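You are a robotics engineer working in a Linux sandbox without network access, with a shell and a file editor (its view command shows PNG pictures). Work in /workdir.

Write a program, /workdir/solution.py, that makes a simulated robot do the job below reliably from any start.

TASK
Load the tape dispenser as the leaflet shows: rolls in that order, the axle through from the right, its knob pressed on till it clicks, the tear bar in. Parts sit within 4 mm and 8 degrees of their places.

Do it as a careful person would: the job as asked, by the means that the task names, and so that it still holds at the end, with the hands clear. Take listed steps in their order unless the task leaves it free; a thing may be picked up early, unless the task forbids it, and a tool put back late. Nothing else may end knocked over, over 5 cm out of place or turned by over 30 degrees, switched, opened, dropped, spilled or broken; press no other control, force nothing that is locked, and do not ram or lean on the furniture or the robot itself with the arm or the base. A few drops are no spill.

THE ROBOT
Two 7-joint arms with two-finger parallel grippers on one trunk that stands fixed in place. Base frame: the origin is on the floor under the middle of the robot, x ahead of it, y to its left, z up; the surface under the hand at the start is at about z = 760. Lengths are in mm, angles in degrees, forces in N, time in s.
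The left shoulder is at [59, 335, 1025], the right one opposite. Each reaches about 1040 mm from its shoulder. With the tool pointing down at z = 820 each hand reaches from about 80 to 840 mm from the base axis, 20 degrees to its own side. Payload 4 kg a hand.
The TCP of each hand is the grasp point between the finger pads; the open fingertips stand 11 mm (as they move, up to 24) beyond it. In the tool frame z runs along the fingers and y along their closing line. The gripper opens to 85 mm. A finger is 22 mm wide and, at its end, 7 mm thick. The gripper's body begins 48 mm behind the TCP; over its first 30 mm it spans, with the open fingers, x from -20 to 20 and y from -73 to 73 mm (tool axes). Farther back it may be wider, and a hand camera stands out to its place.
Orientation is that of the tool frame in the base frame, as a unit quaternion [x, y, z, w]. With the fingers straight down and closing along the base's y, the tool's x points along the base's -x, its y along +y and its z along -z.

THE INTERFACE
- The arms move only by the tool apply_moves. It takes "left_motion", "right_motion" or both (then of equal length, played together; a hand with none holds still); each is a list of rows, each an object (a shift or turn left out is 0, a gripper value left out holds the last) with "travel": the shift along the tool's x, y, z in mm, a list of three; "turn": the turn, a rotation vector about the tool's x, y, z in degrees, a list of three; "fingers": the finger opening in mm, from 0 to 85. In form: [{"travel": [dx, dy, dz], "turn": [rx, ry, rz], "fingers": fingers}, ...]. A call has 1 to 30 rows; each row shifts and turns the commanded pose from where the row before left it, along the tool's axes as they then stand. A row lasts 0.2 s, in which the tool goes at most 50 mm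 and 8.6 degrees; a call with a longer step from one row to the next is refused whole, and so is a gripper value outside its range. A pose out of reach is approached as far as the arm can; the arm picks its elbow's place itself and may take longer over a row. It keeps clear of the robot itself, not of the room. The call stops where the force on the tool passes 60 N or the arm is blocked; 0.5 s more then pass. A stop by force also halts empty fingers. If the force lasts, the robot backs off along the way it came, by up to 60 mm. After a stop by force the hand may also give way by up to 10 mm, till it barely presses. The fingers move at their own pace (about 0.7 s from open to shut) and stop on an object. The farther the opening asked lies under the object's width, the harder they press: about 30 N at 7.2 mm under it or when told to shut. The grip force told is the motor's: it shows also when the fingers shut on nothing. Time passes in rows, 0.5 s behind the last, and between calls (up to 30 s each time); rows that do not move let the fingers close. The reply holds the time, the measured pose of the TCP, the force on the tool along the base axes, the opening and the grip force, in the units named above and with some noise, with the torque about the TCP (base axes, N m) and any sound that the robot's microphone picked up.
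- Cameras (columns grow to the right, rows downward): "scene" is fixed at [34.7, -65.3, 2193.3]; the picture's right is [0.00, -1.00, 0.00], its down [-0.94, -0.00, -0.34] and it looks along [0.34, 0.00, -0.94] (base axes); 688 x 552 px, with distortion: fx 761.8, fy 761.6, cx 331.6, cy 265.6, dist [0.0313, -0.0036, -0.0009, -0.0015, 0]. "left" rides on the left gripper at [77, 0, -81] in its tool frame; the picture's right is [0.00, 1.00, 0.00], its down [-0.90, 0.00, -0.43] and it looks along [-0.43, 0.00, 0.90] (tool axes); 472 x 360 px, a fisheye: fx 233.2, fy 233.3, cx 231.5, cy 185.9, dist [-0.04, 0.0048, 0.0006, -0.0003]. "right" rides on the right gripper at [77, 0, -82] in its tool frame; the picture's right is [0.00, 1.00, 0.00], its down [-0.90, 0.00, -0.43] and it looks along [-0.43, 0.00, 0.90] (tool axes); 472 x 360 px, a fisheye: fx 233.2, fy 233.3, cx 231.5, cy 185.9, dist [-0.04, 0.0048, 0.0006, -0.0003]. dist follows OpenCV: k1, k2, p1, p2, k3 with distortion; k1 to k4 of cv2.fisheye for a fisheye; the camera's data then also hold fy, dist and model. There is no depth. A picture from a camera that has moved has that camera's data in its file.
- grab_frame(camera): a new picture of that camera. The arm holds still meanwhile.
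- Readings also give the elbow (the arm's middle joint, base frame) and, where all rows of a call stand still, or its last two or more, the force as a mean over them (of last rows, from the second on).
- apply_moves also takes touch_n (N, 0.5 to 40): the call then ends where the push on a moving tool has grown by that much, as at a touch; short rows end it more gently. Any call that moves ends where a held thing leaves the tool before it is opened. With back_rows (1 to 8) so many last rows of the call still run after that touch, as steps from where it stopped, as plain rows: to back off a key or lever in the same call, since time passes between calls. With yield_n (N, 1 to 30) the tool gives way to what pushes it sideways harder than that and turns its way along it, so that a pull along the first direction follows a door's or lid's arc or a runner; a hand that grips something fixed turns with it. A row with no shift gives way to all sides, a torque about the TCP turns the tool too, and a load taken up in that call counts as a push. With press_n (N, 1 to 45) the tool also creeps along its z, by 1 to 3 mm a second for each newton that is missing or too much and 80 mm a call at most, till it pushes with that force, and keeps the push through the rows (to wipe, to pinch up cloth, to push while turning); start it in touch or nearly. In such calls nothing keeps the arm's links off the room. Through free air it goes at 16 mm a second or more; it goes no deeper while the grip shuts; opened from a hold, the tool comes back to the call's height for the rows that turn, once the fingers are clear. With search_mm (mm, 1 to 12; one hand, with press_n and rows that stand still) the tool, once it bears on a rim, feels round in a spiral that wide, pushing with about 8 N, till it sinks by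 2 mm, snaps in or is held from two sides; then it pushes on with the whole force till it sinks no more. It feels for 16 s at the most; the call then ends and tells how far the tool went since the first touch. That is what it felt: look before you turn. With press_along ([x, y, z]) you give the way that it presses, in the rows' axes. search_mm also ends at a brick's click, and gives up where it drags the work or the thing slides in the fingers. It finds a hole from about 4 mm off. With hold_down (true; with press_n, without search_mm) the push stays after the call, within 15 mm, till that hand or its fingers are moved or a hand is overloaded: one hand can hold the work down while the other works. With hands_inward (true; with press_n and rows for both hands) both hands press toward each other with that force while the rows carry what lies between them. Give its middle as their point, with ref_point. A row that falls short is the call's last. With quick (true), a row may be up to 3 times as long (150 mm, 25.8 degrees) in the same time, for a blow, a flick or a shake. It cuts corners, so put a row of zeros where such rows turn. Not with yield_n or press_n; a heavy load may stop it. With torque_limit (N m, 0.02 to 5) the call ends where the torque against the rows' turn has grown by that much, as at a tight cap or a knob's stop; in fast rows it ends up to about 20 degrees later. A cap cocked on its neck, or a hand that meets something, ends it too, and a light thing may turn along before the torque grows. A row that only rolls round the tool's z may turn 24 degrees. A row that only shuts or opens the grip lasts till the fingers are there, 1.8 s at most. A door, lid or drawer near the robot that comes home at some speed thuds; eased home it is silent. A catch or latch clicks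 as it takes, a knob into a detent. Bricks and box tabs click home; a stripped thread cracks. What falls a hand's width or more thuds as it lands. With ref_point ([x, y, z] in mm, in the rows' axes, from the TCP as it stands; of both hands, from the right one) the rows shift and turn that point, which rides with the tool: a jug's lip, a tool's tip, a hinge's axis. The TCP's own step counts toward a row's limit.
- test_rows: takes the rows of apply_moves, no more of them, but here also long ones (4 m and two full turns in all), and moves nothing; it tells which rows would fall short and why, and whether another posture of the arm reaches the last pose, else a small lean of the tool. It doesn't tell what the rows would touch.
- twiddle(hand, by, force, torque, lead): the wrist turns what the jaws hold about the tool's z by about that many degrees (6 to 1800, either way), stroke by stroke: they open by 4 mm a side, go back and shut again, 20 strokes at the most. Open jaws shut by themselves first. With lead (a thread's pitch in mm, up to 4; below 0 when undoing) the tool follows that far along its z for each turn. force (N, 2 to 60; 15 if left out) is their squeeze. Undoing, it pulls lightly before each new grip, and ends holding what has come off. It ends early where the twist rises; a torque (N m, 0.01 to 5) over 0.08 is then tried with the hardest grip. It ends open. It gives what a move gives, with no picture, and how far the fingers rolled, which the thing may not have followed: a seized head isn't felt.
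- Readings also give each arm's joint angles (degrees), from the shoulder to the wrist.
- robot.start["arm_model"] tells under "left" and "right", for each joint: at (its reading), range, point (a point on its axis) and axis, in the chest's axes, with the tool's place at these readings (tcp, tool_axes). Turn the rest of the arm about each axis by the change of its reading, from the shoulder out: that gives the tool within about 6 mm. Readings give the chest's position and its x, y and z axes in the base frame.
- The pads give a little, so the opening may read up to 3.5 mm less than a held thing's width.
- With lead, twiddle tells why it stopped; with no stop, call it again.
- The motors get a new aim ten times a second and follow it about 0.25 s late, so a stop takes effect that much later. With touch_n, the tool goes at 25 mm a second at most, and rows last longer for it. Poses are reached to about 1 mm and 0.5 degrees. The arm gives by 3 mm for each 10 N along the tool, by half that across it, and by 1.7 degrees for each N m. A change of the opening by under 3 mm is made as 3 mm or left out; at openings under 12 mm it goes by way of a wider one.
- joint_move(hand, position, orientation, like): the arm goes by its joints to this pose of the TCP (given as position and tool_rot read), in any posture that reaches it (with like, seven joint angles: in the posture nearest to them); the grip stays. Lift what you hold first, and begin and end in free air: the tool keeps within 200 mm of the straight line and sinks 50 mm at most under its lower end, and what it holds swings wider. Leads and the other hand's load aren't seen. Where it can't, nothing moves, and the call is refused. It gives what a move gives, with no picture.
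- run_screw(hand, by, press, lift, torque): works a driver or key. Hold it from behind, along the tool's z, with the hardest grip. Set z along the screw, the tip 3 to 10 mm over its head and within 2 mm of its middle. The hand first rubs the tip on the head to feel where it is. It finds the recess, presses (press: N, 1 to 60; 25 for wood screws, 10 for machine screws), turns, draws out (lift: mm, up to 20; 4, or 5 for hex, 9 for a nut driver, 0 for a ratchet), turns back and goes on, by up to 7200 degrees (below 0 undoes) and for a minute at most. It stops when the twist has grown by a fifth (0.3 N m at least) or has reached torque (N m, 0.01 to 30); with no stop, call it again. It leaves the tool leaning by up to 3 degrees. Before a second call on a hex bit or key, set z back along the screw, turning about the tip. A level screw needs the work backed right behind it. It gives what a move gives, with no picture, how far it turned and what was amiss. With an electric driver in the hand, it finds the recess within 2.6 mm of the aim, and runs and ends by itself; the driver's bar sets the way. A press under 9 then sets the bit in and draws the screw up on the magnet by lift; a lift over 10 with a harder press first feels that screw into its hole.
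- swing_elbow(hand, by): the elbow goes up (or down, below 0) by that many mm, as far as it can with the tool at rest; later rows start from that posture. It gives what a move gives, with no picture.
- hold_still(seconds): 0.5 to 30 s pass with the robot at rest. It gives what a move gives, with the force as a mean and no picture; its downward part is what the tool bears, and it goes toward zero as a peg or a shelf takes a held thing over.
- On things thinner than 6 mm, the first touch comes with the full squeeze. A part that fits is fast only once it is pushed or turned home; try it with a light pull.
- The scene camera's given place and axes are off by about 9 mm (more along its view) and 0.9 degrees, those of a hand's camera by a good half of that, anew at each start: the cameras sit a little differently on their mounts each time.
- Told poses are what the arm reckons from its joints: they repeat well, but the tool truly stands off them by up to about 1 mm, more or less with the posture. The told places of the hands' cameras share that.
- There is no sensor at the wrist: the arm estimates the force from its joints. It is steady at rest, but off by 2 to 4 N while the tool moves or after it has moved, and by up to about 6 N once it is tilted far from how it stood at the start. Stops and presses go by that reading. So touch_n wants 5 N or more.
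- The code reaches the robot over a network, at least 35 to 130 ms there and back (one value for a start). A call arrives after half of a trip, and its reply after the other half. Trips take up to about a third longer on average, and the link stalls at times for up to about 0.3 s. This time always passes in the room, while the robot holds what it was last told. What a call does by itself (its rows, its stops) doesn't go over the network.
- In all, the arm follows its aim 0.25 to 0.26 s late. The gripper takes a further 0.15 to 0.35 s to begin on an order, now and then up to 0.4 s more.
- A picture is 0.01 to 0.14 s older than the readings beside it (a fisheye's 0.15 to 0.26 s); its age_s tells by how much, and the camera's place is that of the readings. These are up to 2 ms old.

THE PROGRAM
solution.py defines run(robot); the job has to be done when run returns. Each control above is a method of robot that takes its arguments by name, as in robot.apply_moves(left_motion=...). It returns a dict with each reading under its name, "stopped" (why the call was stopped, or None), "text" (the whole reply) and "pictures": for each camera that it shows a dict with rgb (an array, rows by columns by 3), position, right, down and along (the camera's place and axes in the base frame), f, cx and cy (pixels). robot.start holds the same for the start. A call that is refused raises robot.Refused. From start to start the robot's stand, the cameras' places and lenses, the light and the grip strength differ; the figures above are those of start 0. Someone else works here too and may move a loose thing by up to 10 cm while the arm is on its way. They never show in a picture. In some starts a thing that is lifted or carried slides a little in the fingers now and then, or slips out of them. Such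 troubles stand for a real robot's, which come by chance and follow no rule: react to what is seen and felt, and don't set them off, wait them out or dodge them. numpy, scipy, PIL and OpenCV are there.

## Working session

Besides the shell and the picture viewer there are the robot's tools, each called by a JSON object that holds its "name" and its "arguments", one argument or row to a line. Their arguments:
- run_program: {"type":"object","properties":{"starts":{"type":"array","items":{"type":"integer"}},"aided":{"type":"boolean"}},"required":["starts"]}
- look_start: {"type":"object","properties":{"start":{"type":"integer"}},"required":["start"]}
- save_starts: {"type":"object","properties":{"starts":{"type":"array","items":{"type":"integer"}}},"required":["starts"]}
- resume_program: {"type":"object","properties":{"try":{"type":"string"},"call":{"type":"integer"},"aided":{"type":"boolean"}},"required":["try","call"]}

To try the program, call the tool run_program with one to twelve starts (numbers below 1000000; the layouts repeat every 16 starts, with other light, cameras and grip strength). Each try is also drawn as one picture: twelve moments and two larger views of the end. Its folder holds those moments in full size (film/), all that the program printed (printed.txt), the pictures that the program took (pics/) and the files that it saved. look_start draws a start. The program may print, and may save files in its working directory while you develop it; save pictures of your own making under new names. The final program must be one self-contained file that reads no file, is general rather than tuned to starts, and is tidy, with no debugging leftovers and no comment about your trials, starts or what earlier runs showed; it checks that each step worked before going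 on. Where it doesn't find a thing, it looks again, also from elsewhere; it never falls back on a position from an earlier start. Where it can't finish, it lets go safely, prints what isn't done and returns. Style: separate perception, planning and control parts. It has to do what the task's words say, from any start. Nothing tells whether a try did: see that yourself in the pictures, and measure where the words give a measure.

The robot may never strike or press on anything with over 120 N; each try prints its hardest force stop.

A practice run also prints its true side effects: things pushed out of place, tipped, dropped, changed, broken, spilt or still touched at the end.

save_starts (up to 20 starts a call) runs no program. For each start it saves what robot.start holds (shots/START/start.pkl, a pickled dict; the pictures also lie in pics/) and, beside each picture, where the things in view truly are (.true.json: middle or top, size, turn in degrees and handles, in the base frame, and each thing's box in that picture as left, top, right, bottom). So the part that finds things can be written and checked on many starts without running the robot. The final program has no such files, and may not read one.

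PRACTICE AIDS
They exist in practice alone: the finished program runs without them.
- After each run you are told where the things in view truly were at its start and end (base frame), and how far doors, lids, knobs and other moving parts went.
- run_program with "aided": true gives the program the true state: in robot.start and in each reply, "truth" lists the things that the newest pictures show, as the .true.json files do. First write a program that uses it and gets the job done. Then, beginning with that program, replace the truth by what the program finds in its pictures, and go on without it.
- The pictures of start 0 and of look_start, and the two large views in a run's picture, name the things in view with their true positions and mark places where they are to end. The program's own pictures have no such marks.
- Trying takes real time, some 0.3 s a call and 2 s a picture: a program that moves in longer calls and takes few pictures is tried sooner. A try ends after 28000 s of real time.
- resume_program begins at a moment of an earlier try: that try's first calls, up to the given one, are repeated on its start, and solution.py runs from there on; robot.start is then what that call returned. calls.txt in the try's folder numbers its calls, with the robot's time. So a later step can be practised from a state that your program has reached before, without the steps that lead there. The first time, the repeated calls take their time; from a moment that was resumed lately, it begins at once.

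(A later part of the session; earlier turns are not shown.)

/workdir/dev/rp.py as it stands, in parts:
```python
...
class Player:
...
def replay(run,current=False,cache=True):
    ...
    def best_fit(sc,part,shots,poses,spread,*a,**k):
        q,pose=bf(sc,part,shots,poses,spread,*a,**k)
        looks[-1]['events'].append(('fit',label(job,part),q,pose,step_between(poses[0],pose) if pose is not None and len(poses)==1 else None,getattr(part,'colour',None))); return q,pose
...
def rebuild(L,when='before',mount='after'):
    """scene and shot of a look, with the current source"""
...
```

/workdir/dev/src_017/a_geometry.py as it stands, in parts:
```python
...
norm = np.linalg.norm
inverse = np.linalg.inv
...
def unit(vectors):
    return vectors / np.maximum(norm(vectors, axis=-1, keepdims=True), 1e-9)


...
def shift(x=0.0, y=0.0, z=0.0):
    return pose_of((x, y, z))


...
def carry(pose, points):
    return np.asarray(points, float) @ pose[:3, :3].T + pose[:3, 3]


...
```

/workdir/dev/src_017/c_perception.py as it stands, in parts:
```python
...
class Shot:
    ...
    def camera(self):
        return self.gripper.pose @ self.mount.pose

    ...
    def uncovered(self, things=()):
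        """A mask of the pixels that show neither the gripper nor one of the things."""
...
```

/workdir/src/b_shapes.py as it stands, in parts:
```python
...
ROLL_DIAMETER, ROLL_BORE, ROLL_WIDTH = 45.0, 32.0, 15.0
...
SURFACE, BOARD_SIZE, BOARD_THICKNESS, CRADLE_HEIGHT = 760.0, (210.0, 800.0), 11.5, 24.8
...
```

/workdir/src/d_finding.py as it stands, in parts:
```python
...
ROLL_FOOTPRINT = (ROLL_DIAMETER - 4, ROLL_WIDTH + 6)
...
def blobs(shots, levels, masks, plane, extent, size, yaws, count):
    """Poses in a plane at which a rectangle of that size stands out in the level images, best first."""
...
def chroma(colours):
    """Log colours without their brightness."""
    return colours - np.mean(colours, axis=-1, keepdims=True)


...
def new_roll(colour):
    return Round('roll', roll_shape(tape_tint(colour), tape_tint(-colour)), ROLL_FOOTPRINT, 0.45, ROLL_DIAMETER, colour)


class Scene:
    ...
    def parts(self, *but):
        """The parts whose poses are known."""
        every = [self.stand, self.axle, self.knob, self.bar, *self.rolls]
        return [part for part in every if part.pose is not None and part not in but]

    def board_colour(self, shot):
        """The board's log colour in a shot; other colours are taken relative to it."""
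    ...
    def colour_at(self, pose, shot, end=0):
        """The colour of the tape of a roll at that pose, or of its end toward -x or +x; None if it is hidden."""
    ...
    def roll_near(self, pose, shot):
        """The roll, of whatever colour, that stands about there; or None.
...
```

```bash
cd /workdir; cat src/g_job.py
```

```text
# ----------------------------------------------------------------------------------------------
# The job
# ----------------------------------------------------------------------------------------------

STANDOFF = 55.0
STATIONS = (330, 200, 70, -60, -190, -320)
FRONT_ROW, BACK_ROW = -25.0, 100.0
NUDGES = (0.0, 0.0, -1.0, 1.0, 0.0, -2.0, 2.0, 0.0, 0.0, 0.0)
ATTEMPTS = len(NUDGES)
PECKS = (0.0, -1.6, 1.6, -3.2, 3.2, 4.8)
SEATED_SPREADS = {'roll': (4, 3, 0, 0, 0, 3), 'axle': (0, 10, 0, 0, 0, 0), 'knob': (0, 5, 0, 0, 0, 0),
                  'tear bar': (2, 5, 0, 0, 0, 1)}


class Job:
    """The steps of the job. Each one checks its result, and can be tried again from where it failed."""

    def __init__(self, robot):
        self.rig, self.scene = Rig(robot), Scene()
        self.left, self.right = self.rig.arms['left'], self.rig.arms['right']
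        self.stand = self.scene.stand
        self.order, self.missing, self.failed_grasps = None, {}, []
        self.busy, self.attempt = self.left, 0
        self.stand_views = [functools.partial(self.view_stand, tilt) for tilt in (20, 5)]

    def steps(self):
        return [('finding the stand', self.find_stand),
                ('reading the order of the rolls', self.read_order),
                *((f'roll {slot + 1}', functools.partial(self.load_roll, slot)) for slot in range(SLOT_COUNT)),
                ('the check of the rolls', self.check_rolls),
                ('the axle', self.insert_axle),
                ('the knob', self.press_knob),
                ('the tear bar', self.insert_bar),
                ('the final check', self.inspect)]

    def persist(self, name, step):
        """Try a step till it has worked. After a few setbacks, what is held is gripped anew."""
        self.failed_grasps.clear()
        for self.attempt in range(ATTEMPTS):
            try:
                if self.stand in self.missing:
                    self.recover(self.stand)
                if self.attempt in (3, 5, 8):
                    self.put_back()
                step()
                return True
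            except Setback as setback:
                print(f'{name}: {setback}')
                self.notice_losses()
        return False

    def run(self):
        steps = self.steps()
        while steps and self.persist(*steps[0]):
            steps.pop(0)
        self.missing.clear()
        self.persist('letting go', self.withdraw)
        print('Not done: ' + ', '.join(name for name, _ in steps) if steps else 'The dispenser is loaded.')

    # Looking

    def use(self, arm):
        """Make room for an arm."""
        self.partner(arm).park()
        self.busy = arm
        return arm

    def partner(self, arm):
        return self.left if arm is self.right else self.right

    def nearest_arm(self, target):
        """The nearer one of the arms whose hands are empty."""
        arms = [arm for arm in self.rig.arms.values() if not self.held_by(arm)]
        return self.use(min(arms, key=lambda arm: norm(target - shoulder(arm.hand))))

    def view(self, arm, target, distance, yaw, tilt=0):
        arm.travel(view_pose(arm.hand, arm.mount, target, distance, yaw, tilt))
        return arm.look()

    def view_board(self, station, ahead=FRONT_ROW):
        target = carry(self.scene.board.pose, (ahead, station, 0))
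        return self.view(self.nearest_arm(target), target, 250 + 10 * NUDGES[self.attempt], 180, 20)

    def stations_from(self, place):
        """Places along the board: the one nearest to a place, then others ever farther from it."""
        start = np.clip(carry(inverse(self.scene.board.pose), place)[1], min(STATIONS), max(STATIONS))
        return sorted([start, *(y for y in STATIONS if abs(y - start) > 50)], key=lambda y: abs(y - start))

    def lose(self, part):
        """Note that a part has to be searched for, beginning where it last was."""
        self.missing[part] = carry(part.pose, part.middle)
        self.failed_grasps.clear()
        if part is not self.stand:
            part.put(None)

    def recover(self, part):
        """Look all along the board for a lost part. A doubtful find waits till no clear one has turned up."""
        doubtful = (0.0, None)
        stations = self.stations_from(self.missing.get(part, self.stand.place))
        for ahead, station in itertools.product((FRONT_ROW, BACK_ROW), stations):
            quality, pose = self.scene.seek_lost(part, self.view_board(station, ahead))
            if quality < part.enough + 0.15:
                doubtful = max(doubtful, (quality, pose), key=first)
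            elif self.examine(part, pose):
                break
        else:
            if doubtful[0] < part.enough or not self.examine(part, doubtful[1]):
                raise Setback(f'the {part.name} is not found')
        self.missing.pop(part, None)

    def examine(self, part, pose):
        """Look at a part that may have tumbled from two sides, to tell just how it lies; false if it isn't there."""
        if part.tumbles:
            place = pose[:3, 3]
            shots = [self.view(self.nearest_arm(place), place, 190 + 5 * self.attempt, yaw) for yaw in (110, 250)]
            quality, pose = self.scene.fit_lost(part, shots, [pose], part.attitudes(pose))
            if quality < part.enough:
                return False
        part.put(pose)
        return True

    def check_stand(self, shot):
        """Refine the stand's pose; true if it has hardly changed."""
        before = self.stand.pose
        if not self.scene.track(self.stand, [shot], (5, 5, 0, 0, 0, 2.5)):
            self.lose(self.stand)
            raise Setback('the stand is not where it was')
        return norm(step_between(before, self.stand.pose)) < 3

    def sits(self, part, seat, shot):
        """Whether the shot shows a part at its seat."""
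        part.put(seat, self.stand)
        seen = self.scene.track(part, [shot], SEATED_SPREADS[part.name])
        return seen and np.all(np.abs(step_between(seat, part.local)) <= (4, 4, 3, 6, 6, 6))

    def astray(self, seats, *views):
        """Those of the parts that none of the views shows at their seats."""
        for view in views:
            if seats:
                shot = view()
                self.check_stand(shot)
                seats = {part: seat for part, seat in seats.items() if not self.sits(part, seat, shot)}
        return list(seats)

    def confirm(self, part, seat):
        """See that a part that has been let go sits at its seat; if need be, from another side."""
        if self.astray({part: seat}, self.busy.look, *self.stand_views):
            raise Setback(f'the {part.name} is not seen in its place')

    def view_stand(self, tilt):
        middle = carry(self.stand.pose, (HOLE_X, 0, HOLE_Z))
        return self.view(self.busy, middle, 200, 180, tilt + 3 * self.attempt)

    # Handling

    def held_by(self, arm):
        return next((part for part in self.scene.parts() if part.carrier is arm), None)

    def notice_losses(self):
        """Give up the grip on whatever has left the fingers."""
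        for arm in self.rig.arms.values():
            part = self.held_by(arm)
            if part and not arm.holds():
                self.lose(part)

    def aim_at(self, arm, part, grip, approach, spread):
        """Bring the open fingers over a part, and see just where it is; gives the shot, if it is there."""
        for _ in range(3):
            before = part.pose
            arm.travel(before @ approach @ shift(z=-STANDOFF), grip.opening)
            shot = arm.look()
            if part.carrier is self.stand:
                self.check_stand(shot)
            if not self.scene.track(part, [shot], spread):
                return None
            if norm(step_between(before, part.pose)) < 6:
                break
        return shot

    def grasp(self, arm, part, grip, approach):
        tool = part.pose @ approach
        endwise = abs(approach[1, 2]) > 0.5
        arm.to(tool @ shift(z=15 - STANDOFF)).go()
        if arm.feel(tool, 8) < (7 if endwise else 2.5):
            arm.shut(grip)
            if arm.holds():
                return
        arm.let_go(grip.opening, STANDOFF)
        raise Setback(f'the fingers have missed the {part.name}')

    def pick(self, part, places):
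        """Find a part, and lift it with the hand that best gets it to the places."""
        scene = self.scene
        if part.pose is None:
            self.recover(part)
        if not part.lifted:
            part.home = scene.resting(part)
        obstacles = scene.parts(part) + [scene.table, scene.leaflet]
        choice = choose_grasp(part, places, obstacles, self.busy.hand, self.failed_grasps)
        if not choice:
            self.lose(part)
            raise Setback(f'there is no room to grip the {part.name}')
        self.failed_grasps.append(choice)
        hand, grip, hold, approach = choice
        arm = self.use(self.rig.arms[hand])
        level = part.pose[2, 2] > 0.98
        shot = self.aim_at(arm, part, grip, approach,
                           (8, 8, 0, 0, 0, 2 + 200 / part.footprint[1]) if level else part.leeway(4))
        if not shot:
            self.lose(part)
            raise Setback(f'the {part.name} is not where it was')
        if part is scene.knob and scene.knob_is_reversed(shot):
            part.pose = part.pose @ turn(180 * Z)
            self.failed_grasps.clear()
            raise Setback('the knob lies the other way round')
        self.grasp(arm, part, grip, approach)
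        self.failed_grasps.clear()
        part.put(hold, arm)
        part.lifted = True
        arm.rise()

    def fetch(self, part, *seats):
        """Have a part in a hand that can bring it to its seats on the stand; gives that arm."""
        places = [self.stand.pose @ seat for seat in seats]
        for _ in range(3):
            if part.carrier not in self.rig.arms.values():
                self.pick(part, places)
            arm = self.use(part.carrier)
            way = route(arm.hand, arm.grip, part.local, part.home, places)[1]
            if way == 'carry':
                return arm
            if way == 'hand over':
                self.hand_over(part)
            else:
                self.put_back()
        raise Setback(f'the {part.name} is not held the right way')

    def hand_over(self, roll):
        """Pass a roll that is held along its axis to the other hand, which takes it from the side."""
        giver, taker, hold = roll.carrier, self.partner(roll.carrier), hold_pose(ROLL_GRIP, 0)
        meeting = meeting_pose(taker.hand, self.scene.board.pose)
        giver.travel(offering_pose(giver.hand, meeting, roll.local))
        self.look_at_held(roll, (0, 8, 6, 15, 0, 0), (0, 12, 12, 30, 0, 0))
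        giver.land(offering_pose(giver.hand, meeting, roll.local))
        tool = meeting @ inverse(hold)
        taker.travel(tool @ shift(z=-70), ROLL_GRIP.opening)
        taker.to(tool, 15).shut(ROLL_GRIP)
        if taker.reading('width') < ROLL_GRIP.squeeze + 3:
            taker.let_go(ROLL_GRIP.opening, 70)
            raise Setback('the other hand has missed the roll')
        roll.put(hold, taker)
        giver.let_go(ROLL_GRIP.opening, 70)

    def tool_at(self, part, seat):
        """The tool pose that has a held part at a place on the stand."""
        return tool_for(part.carrier.hand, part.carrier.grip, self.stand.pose @ seat, part.local)

    def look_at_held(self, part, *spreads):
        """See how a part lies in the fingers, if spreads are given; gives the shot."""
        shot = part.carrier.look()
        if not part.carrier.holds():
            raise Setback(f'the {part.name} has slipped out')
        if spreads and not self.scene.follow(part, shot, spreads):
            raise Setback(f'the {part.name} is not seen in the fingers')
        return shot

    def hover(self, part, seat, *spreads):
        """Hold a part at a place by the stand; see how it lies in the fingers, and just where the stand is."""
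        for _ in range(3):
            part.carrier.travel(self.tool_at(part, seat))
            if self.check_stand(self.look_at_held(part, *spreads)):
                return

    def release(self, part, seat):
        """Let a part go at its seat."""
        arm = part.carrier
        part.put(seat, self.stand)
        arm.let_go(arm.grip.release, STANDOFF)

    def put_back(self):
        """Put whatever is held down at its home; if the grip doesn't allow that, where it was picked up."""
        for arm in self.rig.arms.values():
            part = self.held_by(arm)
            if part:
                tool, pose = tool_for(arm.hand, arm.grip, part.home, part.local), part.home
                if tilt_of(tool) > MAX_TILT + 10:
                    tool, pose = arm.gripped_at, arm.gripped_at @ part.local
                self.use(arm).travel(shift(z=35) @ tool)
                arm.feel(tool, 6)
                part.put(pose)
                arm.let_go(arm.grip.release, STANDOFF)

    def withdraw(self):
        self.put_back()
        for arm in self.rig.arms.values():
            arm.park()

    # The steps

    def find_stand(self):
        """Bring the arms into good postures, and find the board and the stand from high up."""
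        shots = []
        for arm in self.rig.arms.values():
            earlier = [] if self.attempt else [arm.shot(self.rig.robot.start)]
            ahead, aside = 470 + 50 * NUDGES[self.attempt], 250 - 15 * self.attempt
            arm.swing_to(shift(ahead, aside * SIDES[arm.hand], SURFACE + 270) @ turn(-25 * Y) @ turn(180 * Z) @ DOWN)
            arm.fingers(85).go()
            shots.append(arm.look())
            calibrate_on_pads(arm.mount, earlier + shots[-1:])
        if not self.scene.find_board(shots):
            raise Setback('the board is not found')
        quality, self.stand.pose = self.scene.seek(self.stand, shots, range(-40, 41, 10), 0.3)
        if quality < self.stand.enough:
            raise Setback('the stand is not found')
        self.calibrate()

    def calibrate(self):
        """Look at the stand from both ends with each hand, to learn just how the cameras sit."""
        heights = []
        for arm in (self.right, self.left):
            self.use(arm)
            middle = carry(self.stand.pose, self.stand.middle)
            shots = [self.view(arm, middle, 190 + 10 * self.attempt, yaw) for yaw in (270, 90)]
            if not self.scene.calibrate(arm.mount, shots):
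                raise Setback('the stand is not where it seemed to be')
            heights.append(self.stand.place[2])
        self.scene.level(np.mean(heights))

    def read_order(self):
        scene = self.scene
        scene.find_parts([self.view_board(station) for station in STATIONS])
        if len(scene.rolls) < SLOT_COUNT:
            raise Setback('too few rolls are found')
        for station in self.stations_from(np.mean([roll.place for roll in scene.rolls], axis=0)):
            target = carry(scene.board.pose, (BOARD_SIZE[0] / 2 + 45, station, 45))
            self.order = scene.read_leaflet(self.view(self.nearest_arm(target), target, 200, 180, 45))
            if self.order:
                return
        raise Setback("the leaflet's rolls are not all found")

    def load_roll(self, slot):
        roll, seat = self.order[slot], ROLL_SEATS[slot]
        arm = self.fetch(roll, seat)
        self.hover(roll, shift(z=STANDOFF) @ seat, (0, 6, 6, 10, 0, 0), (0, 12, 12, 25, 0, 12))
        tool = self.tool_at(roll, shift(y=0.5 * NUDGES[self.attempt]) @ seat)
        arm.to(shift(z=18) @ tool, 20).go()
        if arm.feel(tool, 8) > 2.5:
            raise Setback('the roll does not go into its slot')
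        self.release(roll, seat)
        self.confirm(roll, seat)

    def check_rolls(self):
        """Before the axle shuts them in, see that each roll still is in its slot."""
        for slot, roll in enumerate(self.order):
            if roll.carrier is not self.stand:
                self.load_roll(slot)
        for roll in self.astray(dict(zip(self.order, ROLL_SEATS)), *self.stand_views):
            self.load_roll(self.order.index(roll))

    def insert_axle(self):
        axle = self.scene.axle
        if axle.carrier is self.stand:
            self.use(self.right)
            self.hold_head()
            self.right.let_go(HEAD_GRIP.release, STANDOFF)
        else:
            self.thread_axle()
        self.confirm(axle, AXLE_SEAT)

    def thread_axle(self):
        """Push the axle through, while the left fingers keep the stand from sliding away."""
        axle, left = self.scene.axle, self.left
        start = shift(y=-SHAFT_LENGTH - PEG_LENGTH - 8) @ AXLE_SEAT
        right = self.fetch(axle, start, AXLE_SEAT)
        self.hover(axle, shift(0, -45, 50) @ AXLE_SEAT, (0, 6, 0, 6, 0, 1.5), (0, 10, 6, 15, 0, 1.5))
        right.travel(self.tool_at(axle, start))
        self.sight_axle()

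        stop = tool_for('left', STOP_GRIP, self.stand.pose @ KNOB_SEAT, hold_pose(STOP_GRIP, 0))
        left.travel(shift(y=8) @ stop, STOP_GRIP.opening)
        left.to(stop, 4).go()
        spin = spin_for('right', AXLE_GRIP, self.stand.pose @ AXLE_SEAT, axle.local)[0]
        way = [self.stand.pose @ shift(z=1.5 * NUDGES[self.attempt]) @ seat @ spin @ inverse(axle.local)
               for seat in (start, AXLE_SEAT @ shift(y=3))]
        right.land(way[0])
        short = right.feel(way[1], 10)
        if short > 6:
            right.to(way[0], 15).go()
        left.to(shift(y=10) @ left.aim, 5).rise().go()
        if short > 6:
            raise Setback('the axle does not go through')
        self.release(axle, AXLE_SEAT)

    def sight_axle(self):
        """The right camera can't see the axle's tip: the left one tells its height, against the stand."""
        axle = self.scene.axle
        shot = self.view(self.left, carry(self.stand.pose, (HOLE_X, -STAND_END, HOLE_Z)), 170, 180, 55)
        shot.mount = Thing('camera', [], shot.mount.pose)
        fit({shot.mount: (1.5, 1.5, 1.5, 0, 0, 0)}, [(self.stand, shot)], self.scene.parts(), search=False)
        poses = [axle.pose @ turn(pitch * X) for pitch in (0, -4, 4, -8, 8)]
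        quality, pose = self.scene.best_fit(axle, [shot], poses, (0, 0, 0, 3, 0, 0))
        if quality >= 0.3:
            axle.pose = pose

    def hold_head(self):
        """Grip the axle's head with the right hand and push it home; gives its pose in that hand."""
        axle, hold = self.scene.axle, hold_pose(HEAD_GRIP, 0)
        approach = spin_for('right', HEAD_GRIP, axle.pose, hold)[0] @ inverse(hold)
        if not self.aim_at(self.right, axle, HEAD_GRIP, approach, (0, 12, 0, 0, 0, 0)):
            raise Setback("the axle's head is not seen")
        self.grasp(self.right, axle, HEAD_GRIP, approach)
        lack = AXLE_SEAT[1, 3] - axle.local[1, 3]
        if lack > 1.5:
            self.right.to(shift(*lack * self.stand.pose[:3, 1]) @ self.right.aim, 4).go()
        axle.put(AXLE_SEAT, self.stand)
        return hold

    def press_knob(self):
        knob = self.scene.knob
        if knob.carrier is not self.stand:
            left = self.fetch(knob, KNOB_SEAT)
            self.hover(knob, shift(0, -40, 55) @ KNOB_SEAT)
            left.travel(self.tool_at(knob, shift(0, 40, 45) @ KNOB_SEAT))
            self.look_at_held(knob, (0, 6, 0, 0, 0, 0), (0, 10, 10, 15, 0, 0))
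            head = self.hold_head()
            try:
                self.hover(knob, shift(0, -20, 55) @ KNOB_SEAT)
                self.find_peg(head)
                clicked = any(self.rig.squeeze(force, 5) for force in (20, 26, 32, 38, 44))
                self.rig.squeeze(1, 10)
                if not clicked:
                    left.to(shift(y=PEG_LENGTH + 8) @ left.aim, 5).go()
                    raise Setback('the knob does not click')
                self.release(knob, KNOB_SEAT)
            finally:
                self.right.let_go(HEAD_GRIP.release, STANDOFF)
        self.confirm(knob, KNOB_SEAT)

    def find_peg(self, head):
        """Slip the knob on to the peg. If it bears on the peg's end instead, the hands stay farther apart."""
        knob, left = self.scene.knob, self.left
        for height in PECKS:
            seat = shift(z=height) @ KNOB_SEAT
            before = self.tool_at(knob, shift(y=PEG_LENGTH + 6) @ seat)
            left.travel(before)
            left.to(self.tool_at(knob, seat), 3).rows.append(STILL)
            left.go()
            if norm(knob.place - (self.right.pose @ head)[:3, 3]) < HEAD_TO_KNOB + 6.5:
                return
            left.to(before, 6).go()
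        raise Setback('the knob does not go on to the peg')

    def insert_bar(self):
        bar = self.scene.bar
        above = shift(z=GROOVE_TOP - GROOVE_FLOOR + 6) @ BAR_SEAT
        arm = self.fetch(bar, BAR_SEAT)
        for _ in range(3):
            self.hover(bar, above, (1.5, 6, 0, 0, 0, 1))
            miss = step_between(self.stand.pose @ above, bar.pose)
            if abs(miss[0]) + np.radians(abs(miss[5])) * BAR_LENGTH / 2 < 0.4:
                break
        tool = self.tool_at(bar, shift(z=-1) @ BAR_SEAT)
        if arm.feel(tool, 7) > 3.5:
            arm.search_down(8, 4)
        if arm.pose[2, 3] > tool[2, 3] + 3.5:
            raise Setback('the tear bar does not go into its grooves')
        self.release(bar, BAR_SEAT)
        self.confirm(bar, BAR_SEAT)

    def inspect(self):
        scene = self.scene
        seats = {**dict(zip(self.order, ROLL_SEATS)), scene.axle: AXLE_SEAT, scene.knob: KNOB_SEAT, scene.bar: BAR_SEAT}
        astray = self.astray(seats, *self.stand_views)
        if astray:
            raise Setback('not seen in place: ' + ', '.join(part.name for part in astray))


def run(robot):
    Job(robot).run()
```

```bash
cd /workdir; cat dev/rp.py dev/tr.py dev/all.sh dev/ov.py dev/ed.py dev/t.py; (dev/all.sh 019 > /tmp/all019.log 2>&1 &)
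```

```text
"""exec me. replay(run, current=False) -> looks (list of dict) ; each look has shot, stack, events, state"""
exec(open('/workdir/dev/t.py').read())
import copy,io,contextlib
class End(BaseException): pass
class Player:
    class Refused(Exception): pass
    def __init__(s,run):
        s.start,s.calls=pickle.load(open(f'/workdir/runs/{run}/rec.pkl','rb')); s.i=0; s.t=0
    def __getattr__(s,name):
        def call(**a):
            if s.i>=len(s.calls) or s.calls[s.i][0]!=name: raise End
            r=s.calls[s.i][2]; s.i+=1
            if isinstance(r,str): raise s.Refused(r)
            s.t=r.get('t',s.t)
            if s.hook: s.hook(name,s.calls[s.i-1][1],r)
            return r
        return call
def label(job,p):
    if p.name!='roll': return p.name
    return 'roll%d'%job.scene.rolls.index(p) if p in job.scene.rolls else 'cand'
def replay(run,current=False,cache=True):
    cf=f'/workdir/runs/{run}/looks.pkl'
    if cache and not current and os.path.exists(cf): return pickle.load(open(cf,'rb'))
    G=dict(__name__='x')
    src=''.join(open(f).read() for f in sorted(glob.glob('/workdir/src/[a-z]_*.py'))) if current else open(f'/workdir/runs/{run}/solution.py').read()
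    exec(compile(src,run,'exec'),G)
    P=Player(run); P.hook=None; job=G['Job'](P); looks=[]
    def state():
        sc=job.scene
        return dict(board=sc.board.pose,parts=[dict(name=p.name,label=label(job,p),pose=p.pose.copy(),local=p.local.copy(),carrier=getattr(p.carrier,'hand',getattr(p.carrier,'name',None)),colour=getattr(p,'colour',None)) for p in sc.parts()],mounts={h:a.mount.pose.copy() for h,a in job.rig.arms.items()})
    def close():
        if looks and 'after' not in looks[-1]: looks[-1]['after']=state()
    def hook(name,a,r):
        close()
        if name!='grab_frame' and looks:
            opts={k:v for k,v in a.items() if 'motion' not in k and k not in('ref_point','position','orientation','like')}
            if opts or r.get('stopped') or r.get('heard'):
                looks[-1]['events'].append(('call',P.i,r['t'],opts,(r.get('stopped') or '')[:60],r.get('heard'),{h:(np.array(r[h+'_position']),np.array(r[h+'_wrist_force']),r[h+'_width'],job.rig.arms[h].aim[:3,3].copy()) for h in SIDES if h+'_motion' in a}))
    P.hook=hook
    look0=G['Arm'].look
    def look(arm):
        s=look0(arm); st=[]; f=sys._getframe(1)
        while f and f.f_code.co_name!='persist': st.append(f.f_code.co_name); f=f.f_back
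        looks.append(dict(i=len(looks),call=P.i,t=P.t,hand=arm.hand,stack='<'.join(st),picture=P.calls[P.i-1][2]['pictures'][arm.hand],tool=arm.pose,opening=arm.reading('width'),before=state(),events=[]))
        return s
    G['Arm'].look=look
    bf=G['Scene'].best_fit
    def best_fit(sc,part,shots,poses,spread,*a,**k):
        q,pose=bf(sc,part,shots,poses,spread,*a,**k)
        looks[-1]['events'].append(('fit',label(job,part),q,pose,step_between(poses[0],pose) if pose is not None and len(poses)==1 else None,getattr(part,'colour',None))); return q,pose
    G['Scene'].best_fit=best_fit
    G['print']=lambda *a:looks[-1]['events'].append(('say',' '.join(map(str,a))))
    try: job.run()
    except End: looks[-1]['events'].append(('say','-- replay ended'))
    close()
    if not current: pickle.dump(looks,open(cf,'wb'))
    return looks
def trace(looks,lo=0,hi=999,cands=False):
    for L in looks[lo:hi]:
        out=[]
        for e in L['events']:
            if e[0]=='fit' and (cands or e[1]!='cand'): out.append(f"{e[1]} {e[2]:.2f} "+(str(np.round(e[4][np.abs(e[4])>1e-6],1).tolist()) if e[4] is not None and e[1]!='cand' else str(np.round(e[3][:3,3]).astype(int).tolist()) if e[3] is not None else ''))
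            if e[0]=='say': out.append('"'+e[1][-60:]+'"')
            if e[0]=='call': out.append(f"#{e[1]} {list(e[3].values())[0] if e[3] else ''} {e[4]} {e[5] or ''}"+' '.join(f"{h[0]}:d{np.round(v[0]-v[3],1).tolist()} F{np.round(v[1]).astype(int).tolist()}" for h,v in e[6].items()))
        print(L['i'],f"#{L['call']} {L['t']:.0f}s",L['hand'][0],L['stack'].replace('view<','').replace('load_roll','LR'),'|',' | '.join(out))
def rebuild(L,when='before',mount='after'):
    """scene and shot of a look, with the current source"""
    st=L[when]; sc=Scene(); sc.board.pose=st['board']; by={}
    if sc.board.pose is not None: sc.leaflet.pose=sc.board.pose@shift(113,253,-11.5)@turn(-60*Y)
    m=Thing('camera',[],L[mount]['mounts'][L['hand']].copy()); s=Shot(L['picture'],m,L['tool'],L['opening']); s.rgb=L['picture']['rgb']; s.tag=f"{L['i']} {L['stack']}"
    for p in st['parts']:
        if p['name']=='roll':
            t=new_roll(p['colour']); sc.rolls.append(t)
            if p['carrier']=='stand': t.shape[0].tint=tape_tint(t.colour-STAND_ON_BOARD)
        else: t={'stand':sc.stand,'axle':sc.axle,'knob':sc.knob,'tear bar':sc.bar}[p['name']]
        c=sc.stand if p['carrier']=='stand' else Thing('tool',[],p['pose']@inverse(p['local'])) if p['carrier'] else None
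        t.put(p['local'].copy(),c); by[p['label']]=t
    return sc,s,by
def overlay(L,when='after',sc_=1.5,crop=None,only=None):
    sc,s,by=rebuild(L,when); return draw(s,[by[o] for o in only] if only else sc.parts(),sc.parts(),sc=sc_,crop=crop)
exec(open('/workdir/dev/rp.py').read())
a=sys.argv
trace(replay(a[1]),*[int(x) for x in a[2:]])
#!/bin/sh
cd /workdir; ls -d runs/$1_start* | xargs -n1 basename | xargs -P2 -I{} sh -c 'python3 dev/tr.py {} > runs/{}/trace.txt 2>&1'
exec(open('/workdir/dev/rp.py').read())
# ov.py scale cols run:idx,idx ...
ims=[]
for spec in sys.argv[3:]:
    run,idx=spec.split(':'); Ls=replay(run)
    ims+=[overlay(Ls[int(i)],sc_=float(sys.argv[1])) for i in idx.split(',')]
tile(ims,int(sys.argv[2]))
def edit(path, *pairs):
    s=open('/workdir/src/'+path).read()
    for old,new in pairs:
        if isinstance(old,tuple):
            a=s.index(old[0]); b=s.index(old[1],a) if old[1] else len(s); s=s[:a]+new+s[b:]
        else:
            assert s.count(old)==1,(old,s.count(old)); s=s.replace(old,new)
    open('/workdir/src/'+path,'w').write(s)
import sys,pickle,time,glob,os
for f in sorted(glob.glob('/workdir/src/[a-z]_*.py')): exec(compile(open(f).read(),f,'exec'))
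np.set_printoptions(precision=2, suppress=True, linewidth=170)
def load(run):
    log=pickle.load(open(f'/workdir/runs/{run}/log.pkl','rb'))
    mounts={}; shots=[]
    for d in log:
        h=list(d['pictures'])[0]
        if h=='scene': shots.append(None); continue
        if h not in mounts: mounts[h]=mount_of(d,h)
        s=mk(d,h,mounts[h]); shots.append(s)
    return log,shots,mounts
def mk(d,h,mount):
    tool=pose_of(d[h+'_position'],Rotation.from_quat(d[h+'_tool_rot']).as_matrix())
    s=Shot(d['pictures'][h],mount,tool,d[h+'_width']); s.rgb=d['pictures'][h]['rgb']; s.tag=d.get('tag',''); s.hand=h; s.truth={t['name']:t for t in d.get('truth',[])}; s.opening=d[h+'_width']
    return s
def draw(shot,things,others=(),sc=2,crop=None,gam=0.75,label=''):
    im=(255*(cv2.resize(shot.rgb[:,:,::-1],None,fx=sc,fy=sc,interpolation=cv2.INTER_CUBIC)/255.)**gam).astype(np.uint8).copy()
    allp=[]
    for th in things:
        tr=Outline(th,shot,others)
        if not len(tr.points): continue
        a=tr.confirmed(); allp.append(tr.pixels)
        for p,v in zip(tr.pixels,a):
            q=((p+0.5)*sc-0.5)*16
            cv2.circle(im,(int(q[0]),int(q[1])),16,(0,255,0) if v>0.5 else (0,255,255) if v>0.2 else (0,0,255),-1,cv2.LINE_AA,4)
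    if crop is not None and allp:
        c=np.vstack(allp); c=(c.min(0)+c.max(0))/2*sc; w,h=crop
        x=int(np.clip(c[0]-w/2,0,im.shape[1]-w)); y=int(np.clip(c[1]-h/2,0,im.shape[0]-h)); im=im[y:y+h,x:x+w].copy()
    cv2.putText(im,label or shot.tag,(4,16),0,0.5,(255,255,0),1)
    return im
def tile(ims,cols,out='/workdir/view/a.png'):
    h=max(i.shape[0] for i in ims); w=max(i.shape[1] for i in ims)
    ims=[np.pad(i,((0,h-i.shape[0]),(0,w-i.shape[1]),(0,0))) for i in ims]
    while len(ims)%cols: ims.append(np.zeros_like(ims[0]))
    cv2.imwrite(out,np.vstack([np.hstack(ims[k:k+cols]) for k in range(0,len(ims),cols)]))
def tool_of(d,h): return pose_of(d[h+'_position'],Rotation.from_quat(d[h+'_tool_rot']).as_matrix())
def mount_of(d,h):
    m=camera_mount(d['pictures'][h],tool_of(d,h)); m.told=m.pose.copy(); return m
def calib(stand,S,m):
    pads=[(s.gripper,s) for s in S]; tries=[]
    for z in (0,-12,12,-24,24):
        m.pose=m.told@shift(z=z); fit({m:(10,10,8,0,0,1)},pads[:2]); tries.append((np.mean([support(*v) for v in pads]),m.pose))
        if tries[-1][0]>0.55: break
    m.pose=max(tries,key=lambda t:t[0])[1]
    fit({stand:(10,10,8,0,0,5)},[(stand,s) for s in S])
    for k in range(2): fit({m:(3,3,3,1,1,1),stand:(5,5,5,0,0,3)},[(stand,s) for s in S]+pads,search=False)
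def ready(run):
    """load a logged run and calibrate both cameras"""
    log,shots,mounts=load(run); c=[s for s in shots if s and 'tape stand' in s.truth][0].truth['tape stand']['centre']; stands={}
    for h in mounts:
        S=[s for s in shots[:6] if s and s.hand==h] if run.startswith('011') else [s for s in shots if s and s.hand==h and s.opening>80][:2]+[s for s in shots if s and s.hand==h and 'placed' in s.tag][:2]
        stands[h]=Thing('stand',stand_shape(),upright((c[0],c[1],771.5))); calib(stands[h],S,mounts[h])
    return log,shots,mounts,stands
def rect(s,pose,xs,ys,res):
    a,b=np.meshgrid(np.arange(*xs,res),np.arange(*ys,res),indexing='ij')
    uv=s.project(carry(pose,np.stack([a,b,0*a],-1))).astype(np.float32)
    return cv2.remap(s.rgb,uv[...,0],uv[...,1],cv2.INTER_CUBIC)[:,:,::-1]
```

```bash
cd /workdir; for s in 28 29 30 31 32 33 34 35 36 37 38 39; do echo "== $s"; cat runs/019_start$s/printed.txt | cut -c1-150 | uniq -c | head -24; done; ls runs/019_start29; cat /tmp/all019.log; ls runs/019_*/trace.txt
```

```text
== 28
      1 The dispenser is loaded.
== 29
      3 reading the order of the rolls: too few rolls are found
      2 reading the order of the rolls: the leaflet's rolls are not all found
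      1 reading the order of the rolls: too few rolls are found
      1 reading the order of the rolls: the leaflet's rolls are not all found
      3 reading the order of the rolls: too few rolls are found
      1 Not done: reading the order of the rolls, roll 1, roll 2, roll 3, roll 4, roll 5, roll 6, roll 7, the check of the rolls, the axle, the knob, the tear
== 30
      1 the axle: the axle is not found
      1 the axle: stopped in row 4 (right hand): the held thing left the tool; the commanded pose is now the measured one
      1 the knob: the knob is not where it was
      1 the tear bar: the tear bar is not where it was
      9 the tear bar: the tear bar is not found
      1 Not done: the tear bar, the final check
== 31
      1 reading the order of the rolls: the leaflet's rolls are not all found
      1 The dispenser is loaded.
== 32
      1 reading the order of the rolls: the leaflet's rolls are not all found
      1 roll 7: stopped in row 6 (right hand): the held thing left the tool; the commanded pose is now the measured one
      9 roll 7: the roll is not where it was
      1 Not done: roll 7, the check of the rolls, the axle, the knob, the tear bar, the final check
== 33
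      1 reading the order of the rolls: the leaflet's rolls are not all found
      4 roll 1: the roll does not go into its slot
      1 roll 1: the roll is not seen in the fingers
      1 roll 1: the roll is not where it was
      4 roll 1: the roll does not go into its slot
      1 Not done: roll 1, roll 2, roll 3, roll 4, roll 5, roll 6, roll 7, the check of the rolls, the axle, the knob, the tear bar, the final check
== 34
      1 The dispenser is loaded.
== 35
      1 the knob: the knob is not where it was
      1 the tear bar: stopped in row 4 (right hand): the held thing left the tool; the commanded pose is now the measured one
      1 The dispenser is loaded.
== 36
      1 roll 3: stopped in row 5 (left hand): the held thing left the tool; the commanded pose is now the measured one
      2 the axle: the axle is not where it was
      3 the axle: the axle is not found
      1 the axle: the axle is not where it was
      2 the axle: the axle is not found
      1 the axle: the axle is not where it was
      1 the axle: the fingers have missed the axle
      1 Not done: the axle, the knob, the tear bar, the final check
== 37
      1 roll 6: the roll does not go into its slot
      1 The dispenser is loaded.
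== 38
      1 the tear bar: the tear bar does not go into its grooves
      2 the tear bar: the stand is not where it was
      3 the tear bar: the stand is not found
      1 the tear bar: the tear bar is not where it was
      3 the tear bar: the tear bar is not found
      1 Not done: the tear bar, the final check
== 39
      1 roll 4: stopped in row 11 (left hand): the held thing left the tool; the commanded pose is now the measured one
      4 the axle: the axle is not found
      6 the axle: the fingers have missed the axle
      1 Not done: the axle, the knob, the tear bar, the final check
calls.txt
film
film.png
pics
printed.txt
rec.pkl
solution.py
trace.txt
runs/019_start28/trace.txt
runs/019_start29/trace.txt
```

```bash
cd /workdir; ls runs/019_start29/pics | head -30; python3 - <<'E'
import cv2,glob,numpy as np
fs=sorted(glob.glob('/workdir/runs/019_start29/pics/*.png'))
print(fs[:20])
fs=[f for f in fs if 'scene' not in f][6:14]
ims=[cv2.imread(f) for f in fs]
ims=[cv2.resize(i,None,fx=1.0,fy=1.0) for i in ims]
cv2.imwrite('/workdir/view/a.png',np.vstack([np.hstack(ims[k:k+4]) for k in (0,4)]))
E
```

```text
000_left.json
000_left.png
000_right.json
000_right.png
000_scene.json
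000_scene.png
004_left.json
004_left.png
008_right.json
008_right.png
012_right.json
012_right.png
014_right.json
014_right.png
018_left.json
018_left.png
021_left.json
021_left.png
023_left.json
023_left.png
026_left.json
026_left.png
030_right.json
030_right.png
032_right.json
032_right.png
034_right.json
034_right.png
037_right.json
037_right.png
['/workdir/runs/019_start29/pics/000_left.png', '/workdir/runs/019_start29/pics/000_right.png', '/workdir/runs/019_start29/pics/000_scene.png', '/workdir/runs/019_start29/pics/004_left.png', '/workdir/runs/019_start29/pics/008_right.png', '/workdir/runs/019_start29/pics/012_right.png', '/workdir/runs/019_start29/pics/014_right.png', '/workdir/runs/019_start29/pics/018_left.png', '/workdir/runs/019_start29/pics/021_left.png', '/workdir/runs/019_start29/pics/023_left.png', '/workdir/runs/019_start29/pics/026_left.png', '/workdir/runs/019_start29/pics/030_right.png', '/workdir/runs/019_start29/pics/032_right.png', '/workdir/runs/019_start29/pics/034_right.png', '/workdir/runs/019_start29/pics/037_right.png', '/workdir/runs/019_start29/pics/041_left.png', '/workdir/runs/019_start29/pics/043_left.png', '/workdir/runs/019_start29/pics/047_right.png', '/workdir/runs/019_start29/pics/050_right.png', '/workdir/runs/019_start29/pics/052_right.png']
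```

View /workdir/view/a.png

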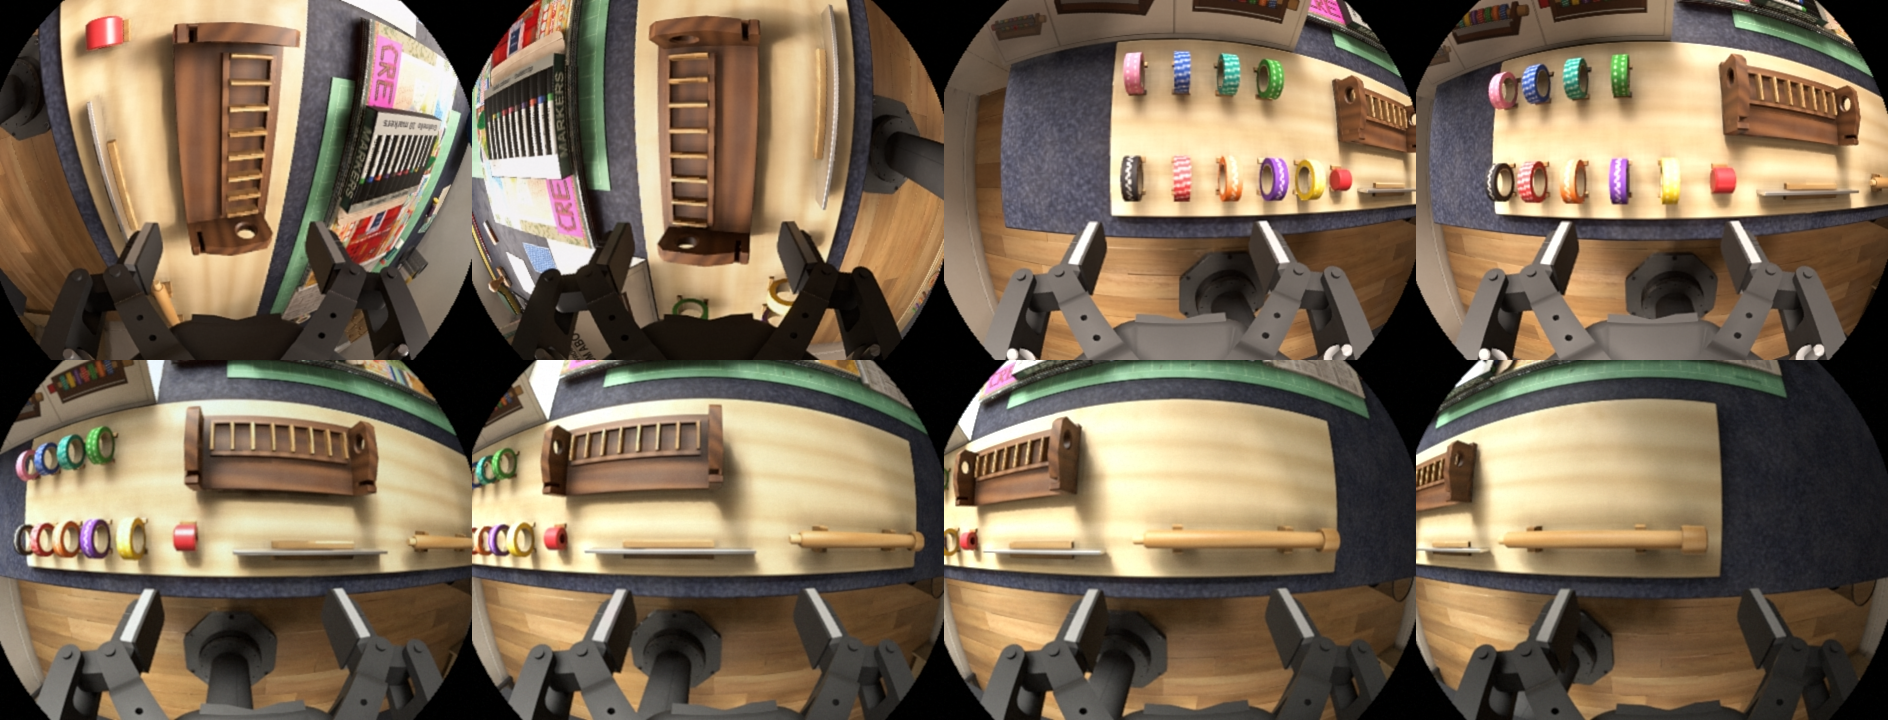

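```bash
cd /workdir; sleep 120; ls -la runs/019_*/trace.txt; head -16 runs/019_start29/trace.txt | cut -c1-400
```

```text
-rw-r--r-- 1 agent agent 6308 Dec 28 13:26 runs/019_start28/trace.txt
-rw-r--r-- 1 agent agent 9303 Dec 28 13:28 runs/019_start29/trace.txt
-rw-r--r-- 1 agent agent    0 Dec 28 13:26 runs/019_start30/trace.txt
-rw-r--r-- 1 agent agent    0 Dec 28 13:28 runs/019_start31/trace.txt
0 #3 10s l find_stand | #4 right  
1 #6 21s r find_stand | board 0.76 [675, -80, 772] | stand 0.65 [704, -59, 772]
2 #9 28s r calibrate<find_stand | 
3 #11 32s r calibrate<find_stand | 
4 #14 41s l calibrate<find_stand | 
5 #16 45s l calibrate<find_stand | 
6 #18 49s l view_board<read_order | 
7 #20 51s l view_board<read_order | 
8 #23 57s r view_board<read_order | 
9 #25 59s r view_board<read_order | 
10 #27 60s r view_board<read_order | 
11 #29 62s r view_board<read_order | knob 0.73 [614, 41, 785] | knob 0.66 [614, 40, 785] | knob 0.63 [614, 41, 785] | knob 0.66 [614, 41, 785] | knob 0.10 [611, -451, 785] | knob 0.09 [616, -243, 785] | axle 0.15 [2.3, -10.4, 1.8] | axle 0.33 [586, -67, 796] | axle 0.23 [585, -91, 796] | axle 0.21 [589, -228, 796] | axle 0.60 [612, -442, 796] | axle 0.61 [613, -442, 796] | tear bar 0.00  | tear ba
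12 #32 78s l view_board<read_order | 
13 #34 80s l view_board<read_order | 
14 #37 86s r view_board<read_order | 
15 #39 88s r view_board<read_order | 
```

```bash
cd /workdir; cat > dev/t41.py <<'E'
exec(open('/workdir/dev/rp.py').read())
Ls=replay(sys.argv[1])
for L in Ls[6:8]:
    sc,s,by=rebuild(L)
    shot=s
    board = sc.board_colour(shot)
    level = 4 * norm(chroma(shot.log - board), axis=2) + 2 * np.maximum((board - shot.log).min(2) - 0.4, 0)
    plane, inner = sc.board.pose @ shift(z=ROLL_DIAMETER / 2), np.divide(BOARD_SIZE, 2) - 15
    print('board',board, sc.board.place)
    for pose in blobs([shot], [np.minimum(level, 2)], [shot.uncovered(sc.parts())], plane, inner, ROLL_FOOTPRINT, [0], 14):
        a=abs(unit(shot.camera[:3, 3] - pose[:3, 3]) @ plane[:3, 1])
        out=[]
        p=pose
        if a<=0.37:
          for spread in ((8, 10, 0, 0, 0, 12), (3, 3, 0, 0, 0, 5)):
            colour = sc.colour_at(p, shot)
            if colour is None: out.append('nocol'); break
            roll = new_roll(colour)
            q, p = sc.best_fit(roll, [shot], [p], spread)
            out.append(f'{q:.2f} {colour}')
            if p is None: break
        print(carry(inverse(plane),pose[:3,3])[:2].round(), f'{a:.2f}', out, sc.roll_near(pose,shot) is not None)
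E
timeout 300 python3 dev/t41.py 019_start29
```

```text
board [5.57 5.44 5.18] [674.92 -79.73 771.49]
[-61. 219.] 0.44 [] True
[-66. 132.] 0.66 [] False
[ 50. 271.] 0.23 ['0.76 [-0.91 -0.07  0.08]', '0.77 [-0.95 -0.17 -0.03]'] True
[ 50. 224.] 0.39 [] True
[-63. 169.] 0.58 [] False
[-63. 274.] 0.24 ['0.61 [-0.25 -0.74 -1.12]', '0.60 [-0.08 -0.5  -0.91]'] False
[-63. 368.] 0.17 ['0.93 [-1.19 -1.25 -1.15]', '0.93 [-1.15 -1.17 -0.98]'] True
[ 55. 318.] 0.04 ['0.68 [-0.64 -0.43  0.21]', '0.63 [-0.99 -0.71 -0.01]'] True
[-63. 321.] 0.04 ['0.53 [-0.42 -1.06 -0.98]', '0.53 [-0.11 -0.81 -0.63]'] True
[ 47. 371.] 0.17 ['0.55 [-0.15 -0.5  -0.17]', '0.54 [-0.16 -0.58 -0.2 ]'] False
[-40. 187.] 0.53 [] False
[-40. 237.] 0.38 [] False
[ 89. 337.] 0.03 ['0.36 [-0.78 -0.82 -0.77]', '0.35 [-0.87 -0.89 -0.8 ]'] False
[-40. 290.] 0.17 ['0.15 [-0.12 -0.34 -0.45]', '0.13 [-0.13 -0.36 -0.46]'] False
board [5.58 5.46 5.21] [674.92 -79.73 771.49]
[-61. 227.] 0.12 ['0.88 [-0.54 -0.85 -0.04]', '0.87 [-0.6  -1.01 -0.07]'] True
[-66. 122.] 0.33 ['0.48 [-0.03 -0.97 -0.72]', '0.48 [-0.02 -0.97 -0.74]'] False
[ 50. 276.] 0.30 ['0.74 [-0.95 -0.12  0.02]', '0.76 [-1.02 -0.26 -0.12]'] True
[ 52. 329.] 0.46 [] True
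[-61. 316.] 0.45 [] False
[-63. 271.] 0.30 ['0.62 [-0.2  -0.71 -1.06]', '0.62 [-0.07 -0.5  -0.91]'] False
[ 47. 224.] 0.10 ['0.68 [-1.06 -0.52 -0.93]', '0.68 [-1.07 -0.58 -1.01]'] True
[ -68. -170.] 0.85 [] False
[-63. 177.] 0.10 ['0.46 [-0.16 -0.27 -1.18]', '0.46 [-0.05 -0.13 -0.95]'] False
[ 44. 355.] 0.54 [] False
[-61. 360.] 0.58 [] True
[-40. 363.] 0.58 [] False
[-40. 311.] 0.44 [] False
[ 89. 242.] 0.16 ['0.24 [-1.11 -1.16 -1.12]', '0.25 [-1.06 -1.1  -1.05]'] False
```

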